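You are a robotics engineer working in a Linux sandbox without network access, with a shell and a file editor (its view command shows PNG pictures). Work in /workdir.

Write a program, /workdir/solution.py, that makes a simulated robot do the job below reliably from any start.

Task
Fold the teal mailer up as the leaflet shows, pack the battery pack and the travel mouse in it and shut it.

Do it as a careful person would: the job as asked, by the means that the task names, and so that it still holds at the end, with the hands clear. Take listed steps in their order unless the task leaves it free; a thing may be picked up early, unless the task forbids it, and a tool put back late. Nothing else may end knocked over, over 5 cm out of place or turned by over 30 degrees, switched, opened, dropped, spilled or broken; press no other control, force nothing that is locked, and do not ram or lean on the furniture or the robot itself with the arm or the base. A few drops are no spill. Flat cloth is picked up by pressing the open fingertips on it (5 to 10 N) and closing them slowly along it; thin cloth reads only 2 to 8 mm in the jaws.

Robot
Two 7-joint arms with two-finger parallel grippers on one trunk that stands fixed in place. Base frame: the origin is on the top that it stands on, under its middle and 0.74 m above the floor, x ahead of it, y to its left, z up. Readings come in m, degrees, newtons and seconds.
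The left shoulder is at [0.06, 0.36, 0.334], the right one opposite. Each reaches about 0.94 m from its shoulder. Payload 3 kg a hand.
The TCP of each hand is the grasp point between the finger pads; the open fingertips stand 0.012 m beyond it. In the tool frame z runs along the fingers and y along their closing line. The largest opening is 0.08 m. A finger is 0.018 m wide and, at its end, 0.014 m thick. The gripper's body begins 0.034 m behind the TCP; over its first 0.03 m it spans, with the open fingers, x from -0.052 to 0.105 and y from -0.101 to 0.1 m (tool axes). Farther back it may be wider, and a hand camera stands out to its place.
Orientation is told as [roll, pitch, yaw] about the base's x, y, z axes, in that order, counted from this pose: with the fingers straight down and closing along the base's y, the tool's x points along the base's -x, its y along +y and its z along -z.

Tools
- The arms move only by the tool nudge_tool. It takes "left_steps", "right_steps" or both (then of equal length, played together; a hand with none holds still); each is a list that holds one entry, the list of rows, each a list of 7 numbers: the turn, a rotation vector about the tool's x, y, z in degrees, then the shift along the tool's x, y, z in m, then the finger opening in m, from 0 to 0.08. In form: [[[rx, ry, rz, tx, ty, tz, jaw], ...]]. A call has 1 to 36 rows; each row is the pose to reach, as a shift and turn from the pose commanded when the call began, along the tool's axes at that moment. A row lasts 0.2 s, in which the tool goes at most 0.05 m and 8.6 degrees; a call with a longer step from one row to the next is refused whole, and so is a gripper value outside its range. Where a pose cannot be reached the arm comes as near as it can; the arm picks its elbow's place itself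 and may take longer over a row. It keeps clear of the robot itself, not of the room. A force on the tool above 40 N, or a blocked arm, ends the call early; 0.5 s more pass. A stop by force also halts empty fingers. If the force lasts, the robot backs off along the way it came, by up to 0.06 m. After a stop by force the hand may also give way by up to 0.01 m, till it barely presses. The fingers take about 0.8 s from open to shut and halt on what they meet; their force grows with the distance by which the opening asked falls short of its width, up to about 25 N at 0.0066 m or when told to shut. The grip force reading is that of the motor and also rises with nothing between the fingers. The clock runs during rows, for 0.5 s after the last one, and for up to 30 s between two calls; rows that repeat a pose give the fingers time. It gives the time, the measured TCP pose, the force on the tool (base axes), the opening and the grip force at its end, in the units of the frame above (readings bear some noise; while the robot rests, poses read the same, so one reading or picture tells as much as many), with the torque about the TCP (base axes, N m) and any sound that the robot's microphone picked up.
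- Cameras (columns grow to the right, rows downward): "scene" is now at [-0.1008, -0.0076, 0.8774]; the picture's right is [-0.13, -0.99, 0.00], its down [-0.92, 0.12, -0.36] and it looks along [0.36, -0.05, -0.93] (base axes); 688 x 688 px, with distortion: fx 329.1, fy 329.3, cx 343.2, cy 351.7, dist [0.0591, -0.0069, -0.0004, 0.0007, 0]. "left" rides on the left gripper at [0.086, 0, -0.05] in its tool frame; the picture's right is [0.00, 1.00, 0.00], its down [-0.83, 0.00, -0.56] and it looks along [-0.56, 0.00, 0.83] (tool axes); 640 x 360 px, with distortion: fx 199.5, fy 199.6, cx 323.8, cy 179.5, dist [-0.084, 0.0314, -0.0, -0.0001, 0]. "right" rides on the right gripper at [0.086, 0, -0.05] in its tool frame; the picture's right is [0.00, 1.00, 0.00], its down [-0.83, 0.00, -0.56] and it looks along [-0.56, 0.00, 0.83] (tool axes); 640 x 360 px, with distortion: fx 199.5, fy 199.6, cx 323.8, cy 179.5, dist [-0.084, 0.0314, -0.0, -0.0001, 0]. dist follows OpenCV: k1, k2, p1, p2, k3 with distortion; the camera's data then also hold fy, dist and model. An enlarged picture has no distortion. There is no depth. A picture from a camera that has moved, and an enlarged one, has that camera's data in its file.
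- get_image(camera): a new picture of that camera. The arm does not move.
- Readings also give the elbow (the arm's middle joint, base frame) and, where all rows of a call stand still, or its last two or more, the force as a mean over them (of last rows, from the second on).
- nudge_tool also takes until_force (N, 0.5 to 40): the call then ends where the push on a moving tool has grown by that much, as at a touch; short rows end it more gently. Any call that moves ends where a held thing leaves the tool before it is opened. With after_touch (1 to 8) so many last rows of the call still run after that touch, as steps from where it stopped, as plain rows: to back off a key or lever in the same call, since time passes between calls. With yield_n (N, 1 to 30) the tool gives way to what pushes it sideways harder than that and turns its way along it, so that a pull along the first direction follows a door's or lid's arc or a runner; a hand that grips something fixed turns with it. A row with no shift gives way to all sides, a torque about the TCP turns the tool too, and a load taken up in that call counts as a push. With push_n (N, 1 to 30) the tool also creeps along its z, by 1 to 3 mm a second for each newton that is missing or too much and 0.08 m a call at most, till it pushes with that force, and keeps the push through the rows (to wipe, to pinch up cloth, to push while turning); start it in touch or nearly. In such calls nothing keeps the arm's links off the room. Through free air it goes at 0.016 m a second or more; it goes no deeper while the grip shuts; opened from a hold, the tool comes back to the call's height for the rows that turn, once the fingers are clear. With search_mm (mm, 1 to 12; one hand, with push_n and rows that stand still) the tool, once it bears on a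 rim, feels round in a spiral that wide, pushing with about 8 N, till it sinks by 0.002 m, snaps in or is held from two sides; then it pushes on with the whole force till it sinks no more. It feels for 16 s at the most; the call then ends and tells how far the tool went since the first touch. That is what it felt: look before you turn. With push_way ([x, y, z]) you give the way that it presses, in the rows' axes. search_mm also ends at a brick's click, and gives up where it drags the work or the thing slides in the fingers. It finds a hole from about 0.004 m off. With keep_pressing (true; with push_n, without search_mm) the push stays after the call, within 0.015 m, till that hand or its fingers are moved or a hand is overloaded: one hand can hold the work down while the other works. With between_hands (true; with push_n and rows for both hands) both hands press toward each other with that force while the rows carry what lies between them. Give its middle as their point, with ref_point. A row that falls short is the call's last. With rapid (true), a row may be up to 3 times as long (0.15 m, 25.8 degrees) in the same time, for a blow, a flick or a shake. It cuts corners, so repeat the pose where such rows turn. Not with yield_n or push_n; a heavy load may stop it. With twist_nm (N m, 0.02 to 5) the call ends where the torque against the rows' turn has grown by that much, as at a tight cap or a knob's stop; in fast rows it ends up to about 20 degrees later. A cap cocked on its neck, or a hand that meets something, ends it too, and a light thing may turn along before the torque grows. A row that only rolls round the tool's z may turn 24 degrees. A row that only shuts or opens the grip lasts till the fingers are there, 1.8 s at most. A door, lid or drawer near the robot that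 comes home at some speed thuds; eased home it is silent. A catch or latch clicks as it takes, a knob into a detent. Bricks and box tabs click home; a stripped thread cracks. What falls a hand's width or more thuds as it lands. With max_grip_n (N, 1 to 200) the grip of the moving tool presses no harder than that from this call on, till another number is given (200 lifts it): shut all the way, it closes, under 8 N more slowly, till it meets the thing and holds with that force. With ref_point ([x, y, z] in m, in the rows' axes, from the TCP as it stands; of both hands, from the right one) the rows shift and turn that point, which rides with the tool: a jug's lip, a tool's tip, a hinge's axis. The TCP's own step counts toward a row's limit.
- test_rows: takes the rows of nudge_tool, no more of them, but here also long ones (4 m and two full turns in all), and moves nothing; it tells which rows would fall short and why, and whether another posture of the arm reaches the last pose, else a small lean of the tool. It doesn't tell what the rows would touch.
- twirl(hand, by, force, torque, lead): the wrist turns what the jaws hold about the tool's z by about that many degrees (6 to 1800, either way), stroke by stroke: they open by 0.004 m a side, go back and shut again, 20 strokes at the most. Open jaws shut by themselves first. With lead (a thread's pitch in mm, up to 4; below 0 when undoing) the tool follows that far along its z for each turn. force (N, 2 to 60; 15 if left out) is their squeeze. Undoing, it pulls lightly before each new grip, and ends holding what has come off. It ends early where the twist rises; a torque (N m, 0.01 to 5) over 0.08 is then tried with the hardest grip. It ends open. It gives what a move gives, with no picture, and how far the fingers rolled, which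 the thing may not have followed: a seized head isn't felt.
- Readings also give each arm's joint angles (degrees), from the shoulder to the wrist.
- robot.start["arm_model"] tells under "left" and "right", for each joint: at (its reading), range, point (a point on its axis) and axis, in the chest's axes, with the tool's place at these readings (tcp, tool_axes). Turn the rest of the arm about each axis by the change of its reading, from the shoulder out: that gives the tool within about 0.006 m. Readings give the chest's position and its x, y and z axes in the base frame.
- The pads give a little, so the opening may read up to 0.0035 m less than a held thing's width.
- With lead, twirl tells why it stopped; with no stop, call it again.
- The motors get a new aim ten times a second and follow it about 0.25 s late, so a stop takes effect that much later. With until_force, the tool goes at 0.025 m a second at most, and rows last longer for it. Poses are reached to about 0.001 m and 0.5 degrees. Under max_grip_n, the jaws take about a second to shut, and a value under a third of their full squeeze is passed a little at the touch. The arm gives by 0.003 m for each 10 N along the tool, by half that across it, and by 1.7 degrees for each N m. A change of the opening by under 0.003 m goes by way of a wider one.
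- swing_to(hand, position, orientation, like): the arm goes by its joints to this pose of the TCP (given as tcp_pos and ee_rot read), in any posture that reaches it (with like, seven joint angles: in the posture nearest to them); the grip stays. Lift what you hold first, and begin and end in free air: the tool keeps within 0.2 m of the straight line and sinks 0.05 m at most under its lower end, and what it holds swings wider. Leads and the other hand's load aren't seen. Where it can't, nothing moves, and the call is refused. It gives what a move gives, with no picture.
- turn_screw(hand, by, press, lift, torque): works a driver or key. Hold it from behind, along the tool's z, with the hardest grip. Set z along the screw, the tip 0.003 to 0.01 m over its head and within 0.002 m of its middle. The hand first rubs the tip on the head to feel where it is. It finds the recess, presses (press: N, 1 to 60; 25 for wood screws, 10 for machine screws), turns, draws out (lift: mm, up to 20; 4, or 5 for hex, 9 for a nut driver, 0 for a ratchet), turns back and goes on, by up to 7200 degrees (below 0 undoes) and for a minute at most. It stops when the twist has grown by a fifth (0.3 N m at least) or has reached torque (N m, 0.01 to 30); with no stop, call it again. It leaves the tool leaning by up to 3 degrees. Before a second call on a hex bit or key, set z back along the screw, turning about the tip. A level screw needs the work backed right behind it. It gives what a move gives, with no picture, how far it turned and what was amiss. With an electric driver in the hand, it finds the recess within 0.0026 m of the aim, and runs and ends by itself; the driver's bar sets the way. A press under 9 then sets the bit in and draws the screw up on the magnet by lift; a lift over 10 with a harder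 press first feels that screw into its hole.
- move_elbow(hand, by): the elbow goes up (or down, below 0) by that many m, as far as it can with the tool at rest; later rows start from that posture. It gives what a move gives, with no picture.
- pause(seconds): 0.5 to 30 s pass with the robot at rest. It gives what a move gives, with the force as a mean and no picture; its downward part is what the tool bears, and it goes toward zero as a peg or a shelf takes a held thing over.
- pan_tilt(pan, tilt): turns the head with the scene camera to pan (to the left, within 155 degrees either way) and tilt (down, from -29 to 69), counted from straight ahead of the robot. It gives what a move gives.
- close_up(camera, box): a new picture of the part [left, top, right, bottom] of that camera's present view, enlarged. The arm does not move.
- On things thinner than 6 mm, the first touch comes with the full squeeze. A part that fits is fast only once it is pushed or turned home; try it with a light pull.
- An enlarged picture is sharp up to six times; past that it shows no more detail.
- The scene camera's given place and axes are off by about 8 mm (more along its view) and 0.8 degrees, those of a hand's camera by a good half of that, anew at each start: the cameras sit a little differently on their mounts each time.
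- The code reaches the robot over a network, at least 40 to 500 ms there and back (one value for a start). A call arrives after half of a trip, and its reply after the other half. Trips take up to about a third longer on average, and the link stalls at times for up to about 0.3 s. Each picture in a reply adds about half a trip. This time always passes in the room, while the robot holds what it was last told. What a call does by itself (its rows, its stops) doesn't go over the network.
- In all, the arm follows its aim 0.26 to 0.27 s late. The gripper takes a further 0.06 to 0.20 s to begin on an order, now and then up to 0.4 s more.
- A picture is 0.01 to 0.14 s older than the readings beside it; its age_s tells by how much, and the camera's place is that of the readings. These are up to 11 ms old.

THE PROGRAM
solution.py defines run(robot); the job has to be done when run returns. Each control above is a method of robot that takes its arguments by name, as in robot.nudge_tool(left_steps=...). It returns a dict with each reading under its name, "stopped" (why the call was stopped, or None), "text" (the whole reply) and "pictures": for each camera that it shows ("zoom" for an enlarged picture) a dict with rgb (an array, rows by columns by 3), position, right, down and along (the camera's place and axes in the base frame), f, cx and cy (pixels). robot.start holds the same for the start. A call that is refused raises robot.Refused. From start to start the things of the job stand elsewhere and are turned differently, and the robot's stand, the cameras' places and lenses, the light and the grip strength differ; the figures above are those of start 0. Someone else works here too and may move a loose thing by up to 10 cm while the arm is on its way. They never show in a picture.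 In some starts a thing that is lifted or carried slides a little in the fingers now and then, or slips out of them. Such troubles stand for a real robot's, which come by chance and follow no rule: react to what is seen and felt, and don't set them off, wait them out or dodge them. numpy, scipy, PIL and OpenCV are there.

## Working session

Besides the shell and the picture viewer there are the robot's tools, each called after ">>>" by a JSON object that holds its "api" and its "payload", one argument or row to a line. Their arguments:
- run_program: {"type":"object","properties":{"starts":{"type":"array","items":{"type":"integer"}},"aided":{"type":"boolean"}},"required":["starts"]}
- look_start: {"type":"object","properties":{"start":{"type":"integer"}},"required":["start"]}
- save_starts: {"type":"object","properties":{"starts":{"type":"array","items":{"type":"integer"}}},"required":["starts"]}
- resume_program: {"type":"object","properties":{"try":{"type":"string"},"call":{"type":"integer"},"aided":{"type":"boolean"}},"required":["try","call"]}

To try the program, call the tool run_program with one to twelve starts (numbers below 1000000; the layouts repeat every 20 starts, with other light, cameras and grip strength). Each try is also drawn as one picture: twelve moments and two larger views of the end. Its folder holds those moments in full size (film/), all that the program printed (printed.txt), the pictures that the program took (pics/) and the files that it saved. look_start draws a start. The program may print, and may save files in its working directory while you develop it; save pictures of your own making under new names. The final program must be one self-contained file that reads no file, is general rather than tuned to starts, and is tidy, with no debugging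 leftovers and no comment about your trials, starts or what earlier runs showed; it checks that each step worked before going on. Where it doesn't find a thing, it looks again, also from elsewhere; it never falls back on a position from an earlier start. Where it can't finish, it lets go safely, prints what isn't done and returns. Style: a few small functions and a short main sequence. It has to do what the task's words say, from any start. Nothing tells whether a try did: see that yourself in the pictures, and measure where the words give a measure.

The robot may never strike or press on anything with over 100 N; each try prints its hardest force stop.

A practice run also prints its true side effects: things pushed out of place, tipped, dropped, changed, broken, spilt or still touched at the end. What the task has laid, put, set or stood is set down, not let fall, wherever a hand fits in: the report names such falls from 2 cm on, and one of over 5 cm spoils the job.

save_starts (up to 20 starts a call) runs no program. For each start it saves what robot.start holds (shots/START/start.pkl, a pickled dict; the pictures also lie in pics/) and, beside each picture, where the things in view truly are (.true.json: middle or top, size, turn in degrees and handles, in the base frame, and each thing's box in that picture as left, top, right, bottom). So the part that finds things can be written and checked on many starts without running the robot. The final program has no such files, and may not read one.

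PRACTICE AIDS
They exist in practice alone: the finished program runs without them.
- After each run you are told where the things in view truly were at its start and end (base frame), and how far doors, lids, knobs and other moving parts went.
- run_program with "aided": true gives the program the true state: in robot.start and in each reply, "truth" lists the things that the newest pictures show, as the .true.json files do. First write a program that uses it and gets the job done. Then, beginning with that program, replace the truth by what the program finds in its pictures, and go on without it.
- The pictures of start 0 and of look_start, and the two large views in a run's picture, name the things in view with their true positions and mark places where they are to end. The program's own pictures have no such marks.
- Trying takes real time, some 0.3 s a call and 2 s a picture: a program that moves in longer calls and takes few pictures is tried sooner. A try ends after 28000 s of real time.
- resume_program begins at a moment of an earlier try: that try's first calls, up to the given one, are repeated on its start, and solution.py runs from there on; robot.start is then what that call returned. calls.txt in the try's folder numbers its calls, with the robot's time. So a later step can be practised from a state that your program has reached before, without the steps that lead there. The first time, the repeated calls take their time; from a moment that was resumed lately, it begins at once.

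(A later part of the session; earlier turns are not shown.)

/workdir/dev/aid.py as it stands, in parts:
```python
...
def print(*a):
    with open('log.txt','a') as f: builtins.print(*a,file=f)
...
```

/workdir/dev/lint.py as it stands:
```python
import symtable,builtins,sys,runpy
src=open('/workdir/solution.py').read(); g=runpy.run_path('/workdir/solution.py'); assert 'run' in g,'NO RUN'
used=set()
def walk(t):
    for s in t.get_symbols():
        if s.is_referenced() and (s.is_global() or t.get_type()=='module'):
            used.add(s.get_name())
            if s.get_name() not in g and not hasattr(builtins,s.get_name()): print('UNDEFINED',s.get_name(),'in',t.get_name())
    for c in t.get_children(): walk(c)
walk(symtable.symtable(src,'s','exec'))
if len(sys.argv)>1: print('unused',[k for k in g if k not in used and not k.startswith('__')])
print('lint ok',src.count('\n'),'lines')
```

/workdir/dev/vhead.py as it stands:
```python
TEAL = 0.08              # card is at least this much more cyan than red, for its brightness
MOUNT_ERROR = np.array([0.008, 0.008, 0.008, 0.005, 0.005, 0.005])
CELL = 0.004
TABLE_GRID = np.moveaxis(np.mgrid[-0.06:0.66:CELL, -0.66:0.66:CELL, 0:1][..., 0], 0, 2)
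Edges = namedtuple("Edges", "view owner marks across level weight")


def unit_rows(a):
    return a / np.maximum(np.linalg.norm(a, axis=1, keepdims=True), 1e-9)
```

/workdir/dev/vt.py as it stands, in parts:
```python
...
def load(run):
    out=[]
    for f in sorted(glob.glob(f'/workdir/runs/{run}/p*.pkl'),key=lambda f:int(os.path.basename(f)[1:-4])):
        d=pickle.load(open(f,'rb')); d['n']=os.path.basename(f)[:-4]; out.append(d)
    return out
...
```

```bash
cd /workdir && python - <<'E'
exec(open('/workdir/dev/vt.py').read())
ims=[]
for run in ('069_start3','069_start15','069_start16','069_start0'):
    for d in load(run):
        if d.get('tag')=='low': ims.append(list(d['pictures'].values())[0]['rgb'])
print(len(ims)); ims=[cv2.resize(i,(400,225),interpolation=cv2.INTER_AREA) for i in ims[:16]]
ims+= [ims[0]*0]*(16-len(ims))
Image.fromarray(np.vstack([np.hstack(ims[i:i+4]) for i in range(0,16,4)])).save('pics/m.png')
E
```

```text
17
```

View /workdir/pics/m.png

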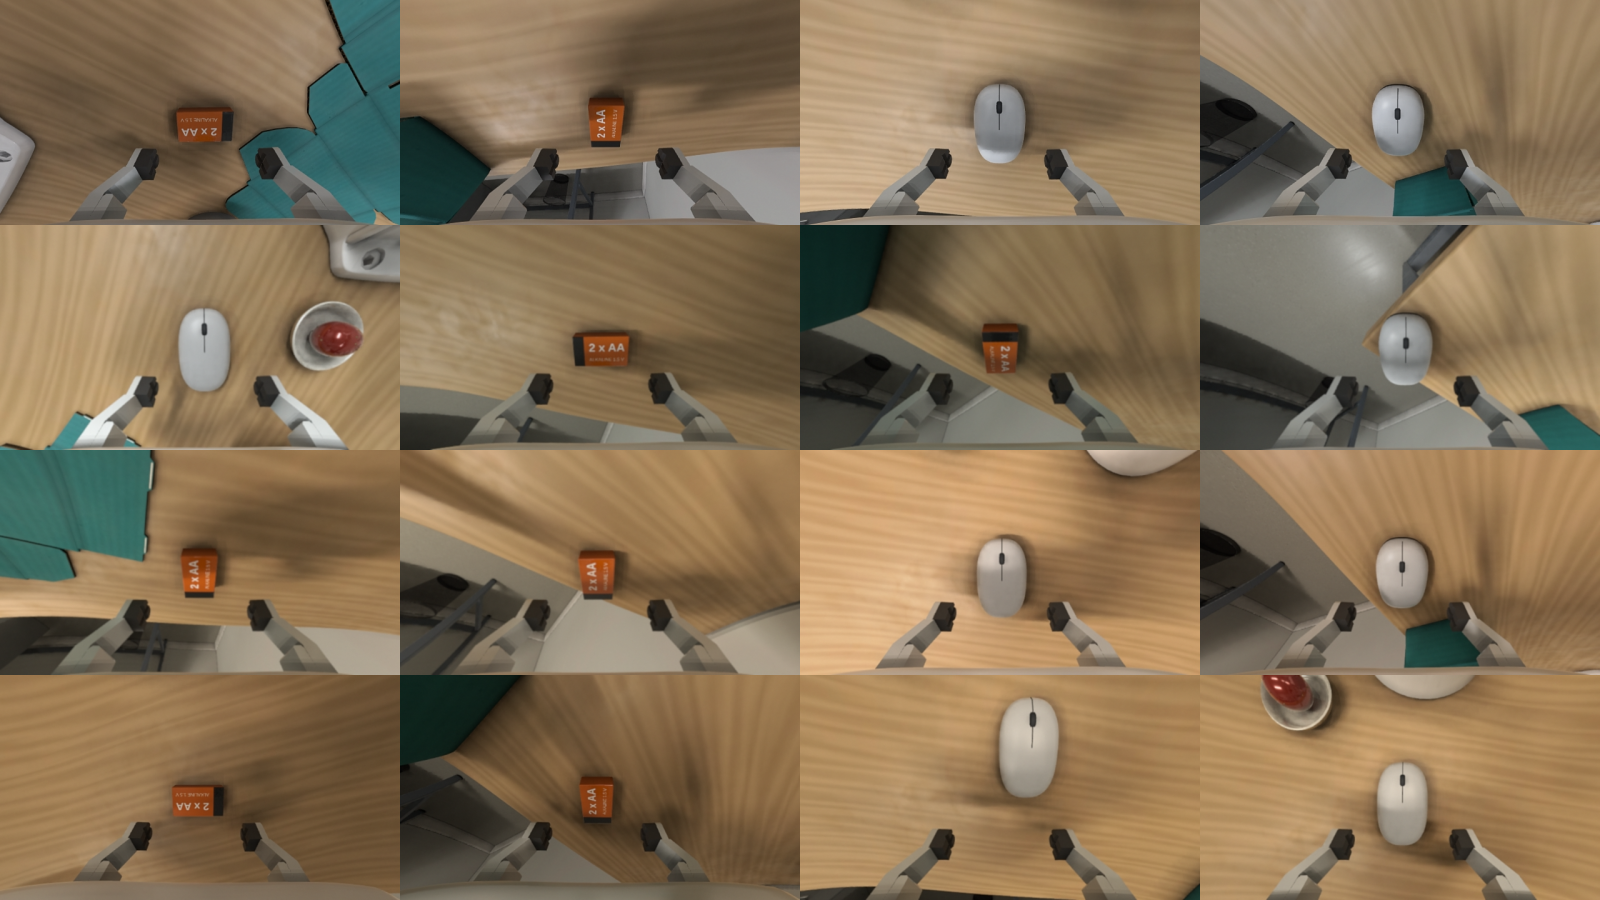

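```bash
cd /workdir; ls; ls dev; wc -l dev/*.py; cat dev/mk.sh; cat dev/base.py
```

```text
__pycache__
dev
pics
runs
shots
show_true.py
solution.py
start0
aid.py
base.py
calls.sh
crop.py
d1.py
d2.py
d3.py
d4.py
dry.py
e1.py
e2.py
fing.py
kin.py
lib0.py
lint.py
mk.sh
mock.py
mont.py
parts.py
parts_old3.py
pr.sh
r.py
r_full.py
rect.npy
rect.py
show.sh
steps.py
steps_old1.py
steps_old2.py
steps_old3.py
t1.py
top.py
v1.py
v2.py
v3.py
v4.py
vhead.py
vision.py
vt.py
    71 dev/aid.py
   225 dev/base.py
    10 dev/crop.py
    17 dev/d1.py
     5 dev/d2.py
    12 dev/d3.py
     5 dev/d4.py
     8 dev/dry.py
    28 dev/e1.py
    13 dev/e2.py
    13 dev/fing.py
    40 dev/kin.py
    95 dev/lib0.py
    12 dev/lint.py
    54 dev/mock.py
    14 dev/mont.py
    74 dev/parts.py
    74 dev/parts_old3.py
     5 dev/r.py
     5 dev/r_full.py
    23 dev/rect.py
   596 dev/steps.py
   225 dev/steps_old1.py
   602 dev/steps_old2.py
   596 dev/steps_old3.py
    18 dev/t1.py
    17 dev/top.py
     7 dev/v1.py
    15 dev/v2.py
    21 dev/v3.py
    18 dev/v4.py
     9 dev/vhead.py
   197 dev/vision.py
    31 dev/vt.py
  3155 total
cd /workdir; cat dev/base.py dev/steps.py dev/aid.py dev/parts.py dev/r.py > solution.py; python dev/lint.py
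import re
from collections import namedtuple

import cv2
import numpy as np
from scipy.optimize import least_squares
from scipy.spatial.transform import Rotation

X, Y, Z = np.eye(3)
MM = 0.001
HANDS = ("left", "right")
SHOULDER = {"left": np.array([0.06, 0.36, 0.334]), "right": np.array([0.06, -0.36, 0.334])}
FINGERS_DOWN = np.diag([-1.0, 1.0, -1.0])
TIP = 12.3 * MM          # fingertips beyond the TCP
HALF_WIDE = 9 * MM       # half a finger's width
FINGER = 14 * MM         # a finger's thickness
WIDE_OPEN = 0.08
GIVE = np.array([0.15, 0.15, 0.3]) * MM    # how far the arm gives per newton, in tool axes


class Trouble(Exception):
    """A step did not work out."""


def sin(deg):
    return np.sin(np.radians(deg))


def cos(deg):
    return np.cos(np.radians(deg))


def unit(v):
    return np.asarray(v, float) / np.linalg.norm(v)


def turn(axis, deg):
    return Rotation.from_rotvec(unit(axis) * np.radians(deg)).as_matrix()


def heading(v):
    return np.degrees(np.arctan2(v[1], v[0]))


def wrap(deg, middle=0.0):
    return (deg - middle + 180) % 360 - 180 + middle


def other(hand):
    return "left" if hand == "right" else "right"


def axes(wrist, camera):
    """Tool axes with the wrist that way from the fingers and the camera on that side."""
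    z = -unit(wrist)
    x = unit(camera - z * (z @ camera))
    return np.column_stack([x, np.cross(z, x), z])


def leaning(R, *leans):
    """Tool axes R tipped, in turn, towards each level direction by its angle."""
    for way, deg in leans:
        R = turn(np.cross(Z, way), deg) @ R
    return R


def placed(point, R, spot=(0, 0, TIP)):
    """The tool pose that puts a spot of the hand (tool axes) at a point."""
    return point - R @ np.asarray(spot, float), R


def standing(point, R, jaw=0.0):
    """The tool pose with the fingertips over a point and their lowest corner at its height."""
    rise = abs(R[2, 0]) * HALF_WIDE + abs(R[2, 1]) * (jaw / 2 + FINGER)
    return placed(point + Z * rise, R)


def shifted(pose, by):
    return (pose[0] + by, *pose[1:])


def wrist_roll(hand, point, camera):
    """The last joint's angle for an upright hand at a point with its camera on that side."""
    return wrap(np.sign(SHOULDER[hand][1]) * (heading(-camera) - heading(point - SHOULDER[hand])), -45)


class Frame:
    """A place on the table with a heading; points in it are given in mm."""

    def __init__(self, origin, yaw):
        self.origin = np.array([origin[0], origin[1], 0.0])
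        self.yaw = yaw
        self.R = turn(Z, yaw)
        self.x, self.y = self.R[:, 0], self.R[:, 1]

    def at(self, x, y, z=0.0):
        return self.origin + self.R @ np.array([x, y, z]) * MM

    def local(self, point):
        return (point - self.origin) @ self.R / MM

    def side(self, hand):
        """Which way along x that hand's arm lies."""
        return np.sign(self.x[1] * SHOULDER[hand][1])


class Rig:
    """The robot, moved by poses in the base frame: (position, axes) or (position, axes, jaw)."""

    def __init__(self, robot):
        self.robot = robot
        self.now = robot.start
        self.told = {}
        self.jaw = {h: float(np.clip(self.gap(h), 0, WIDE_OPEN)) for h in HANDS}
        self.settle(*HANDS)

    def pose(self, hand):
        R = Rotation.from_euler("xyz", self.now[hand + "_ee_rot"], degrees=True).as_matrix()
        return np.array(self.now[hand + "_tcp_pos"]), R @ FINGERS_DOWN

    def force(self, hand):
        return np.array(self.now[hand + "_contact_force"])

    def gap(self, hand):
        return self.now[hand + "_finger_gap"]

    def settle(self, *hands):
        for hand in hands:
            self.told[hand] = self.pose(hand)

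    def aim(self, hand):
        """The commanded pose; after a push it is worked out from how far the arm has given."""
        p, R = self.pose(hand)
        return self.told.get(hand) or (p - R @ (GIVE * (R.T @ self.force(hand))), R)

    def rows(self, hand, way, step, spin):
        (p, R), jaw, rows = self.aim(hand), self.jaw[hand], []
        for pose in way:
            q, Q = pose[:2]
            jaw = pose[2] if len(pose) > 2 else jaw
            twist = Rotation.from_matrix(R.T @ Q).as_rotvec()
            need = max(np.linalg.norm(q - p) / step, np.degrees(np.linalg.norm(twist)) / spin)
            count = max(1, int(np.ceil(need - 1e-6)))
            for part in np.arange(1, count + 1) / count:
                rows.append((p + (q - p) * part, R @ Rotation.from_rotvec(twist * part).as_matrix(), jaw))
            p, R = q, Q
        return rows

    def move(self, ways, step=0.03, spin=8.0, push_way=None, carrying=False, **options):
        """Lead each hand through its poses; tells whether they got through without a stop."""
        paths = {hand: self.rows(hand, way, step, spin) for hand, way in ways.items()}
        length, first = max(map(len, paths.values())), 0
        while first < length:
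            call, ends = dict(options), {}
            for hand, path in paths.items():
                p, R = self.aim(hand)
                part = [path[min(i, len(path) - 1)] for i in range(first, min(first + 36, length))]
                call[hand + "_steps"] = [[[*Rotation.from_matrix(R.T @ Q).as_rotvec(degrees=True).tolist(),
                                           *(R.T @ (q - p)).tolist(), float(jaw)] for q, Q, jaw in part]]
                ends[hand] = part[-1]
                if push_way is not None:
                    call["push_way"] = (R.T @ push_way).tolist()
            self.now = self.robot.nudge_tool(**call)
            for hand, (q, Q, self.jaw[hand]) in ends.items():
                if "push_n" in options:
                    self.told.pop(hand, None)
                elif hand in self.told:
                    self.told[hand] = q, Q
                elif np.linalg.norm(self.force(hand)) < 2.5:
                    self.settle(hand)
            first += 36
            if self.now["stopped"] or "out of reach" in self.now["text"]:
                self.settle(*self.told)
                # Card that slides along the jaws is reported as a lost load, which only matters when carrying.
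                slid = re.search(r"row (\d+).*left the tool", self.now["stopped"] or "")
                if carrying or not slid:
                    return False
                first += max(1, int(slid[1]) - 2) - 36
        return True

    def go(self, hand, *way, **options):
        return self.move({hand: way}, **options)

    def grip(self, hand, jaw, **options):
        return self.go(hand, (*self.aim(hand), jaw), **options)

    def push(self, hand, way, newtons, seconds=1.4, **options):
        return self.go(hand, *[self.aim(hand)] * round(seconds / 0.2), push_way=way, push_n=newtons, **options)

    def feel(self, hand):
        """The force on a resting hand, as a mean over a second."""
        self.wait(1.0)
        return self.force(hand)

    def wait(self, seconds):
        self.now = self.robot.pause(seconds=seconds)

    def posture(self, hand, p, R):
        """Joint angles for a pose with the elbow as nearly straight up as the joints' ranges allow."""
        arm = self.robot.start["arm_model"][hand]
        chest, (low, high) = np.array(self.robot.start["chest position"]), np.array(arm["range"]).T
        bearing = heading(p - SHOULDER[hand]) * np.sign(SHOULDER[hand][1])
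        wish, weight = np.array([-bearing, 20, 0, 150, 0, 20, 0]), np.array([3, 1, 3, 0, 1, 1, 0]) / 100

        def miss(q):
            tcp, tool = np.array(arm["tcp"]), np.array(arm["tool_axes"]).T
            turns = Rotation.from_rotvec(np.array(arm["axis"]) * (q - arm["at"])[:, None], degrees=True).as_matrix()
            for point, T in zip(arm["point"][::-1], turns[::-1]):
                tcp, tool = point + T @ (tcp - point), T @ tool
            return np.r_[(chest + tcp - p) * 200, (tool - R).ravel() * 40, (q - wish) * weight]

        guesses = [wish + [0, 0, 0, 0, wrist, 0, wrap(wrist_roll(hand, p, R[:, 0]) - wrist, -45)] for wrist in (0, 80, -80)]
        fits = [least_squares(miss, np.clip(q, low + 9, high - 9), bounds=(low + 8, high - 5), max_nfev=50) for q in guesses]
        return min(fits, key=lambda fit: fit.cost).x

    def swing(self, hand, pose):
        p, R = pose[:2]
        rpy, like = Rotation.from_matrix(R @ FINGERS_DOWN).as_euler("xyz", degrees=True), self.posture(hand, p, R)
        for _ in range(2):
            self.now = self.robot.swing_to(hand=hand, position=p.tolist(), orientation=rpy.tolist(), like=like.tolist())
            self.settle(hand)
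            if self.now["stopped"]:
                self.settle(*self.told)
            if np.abs(self.now[hand + "_joint angles"] - like).max() < 45:
                break
```

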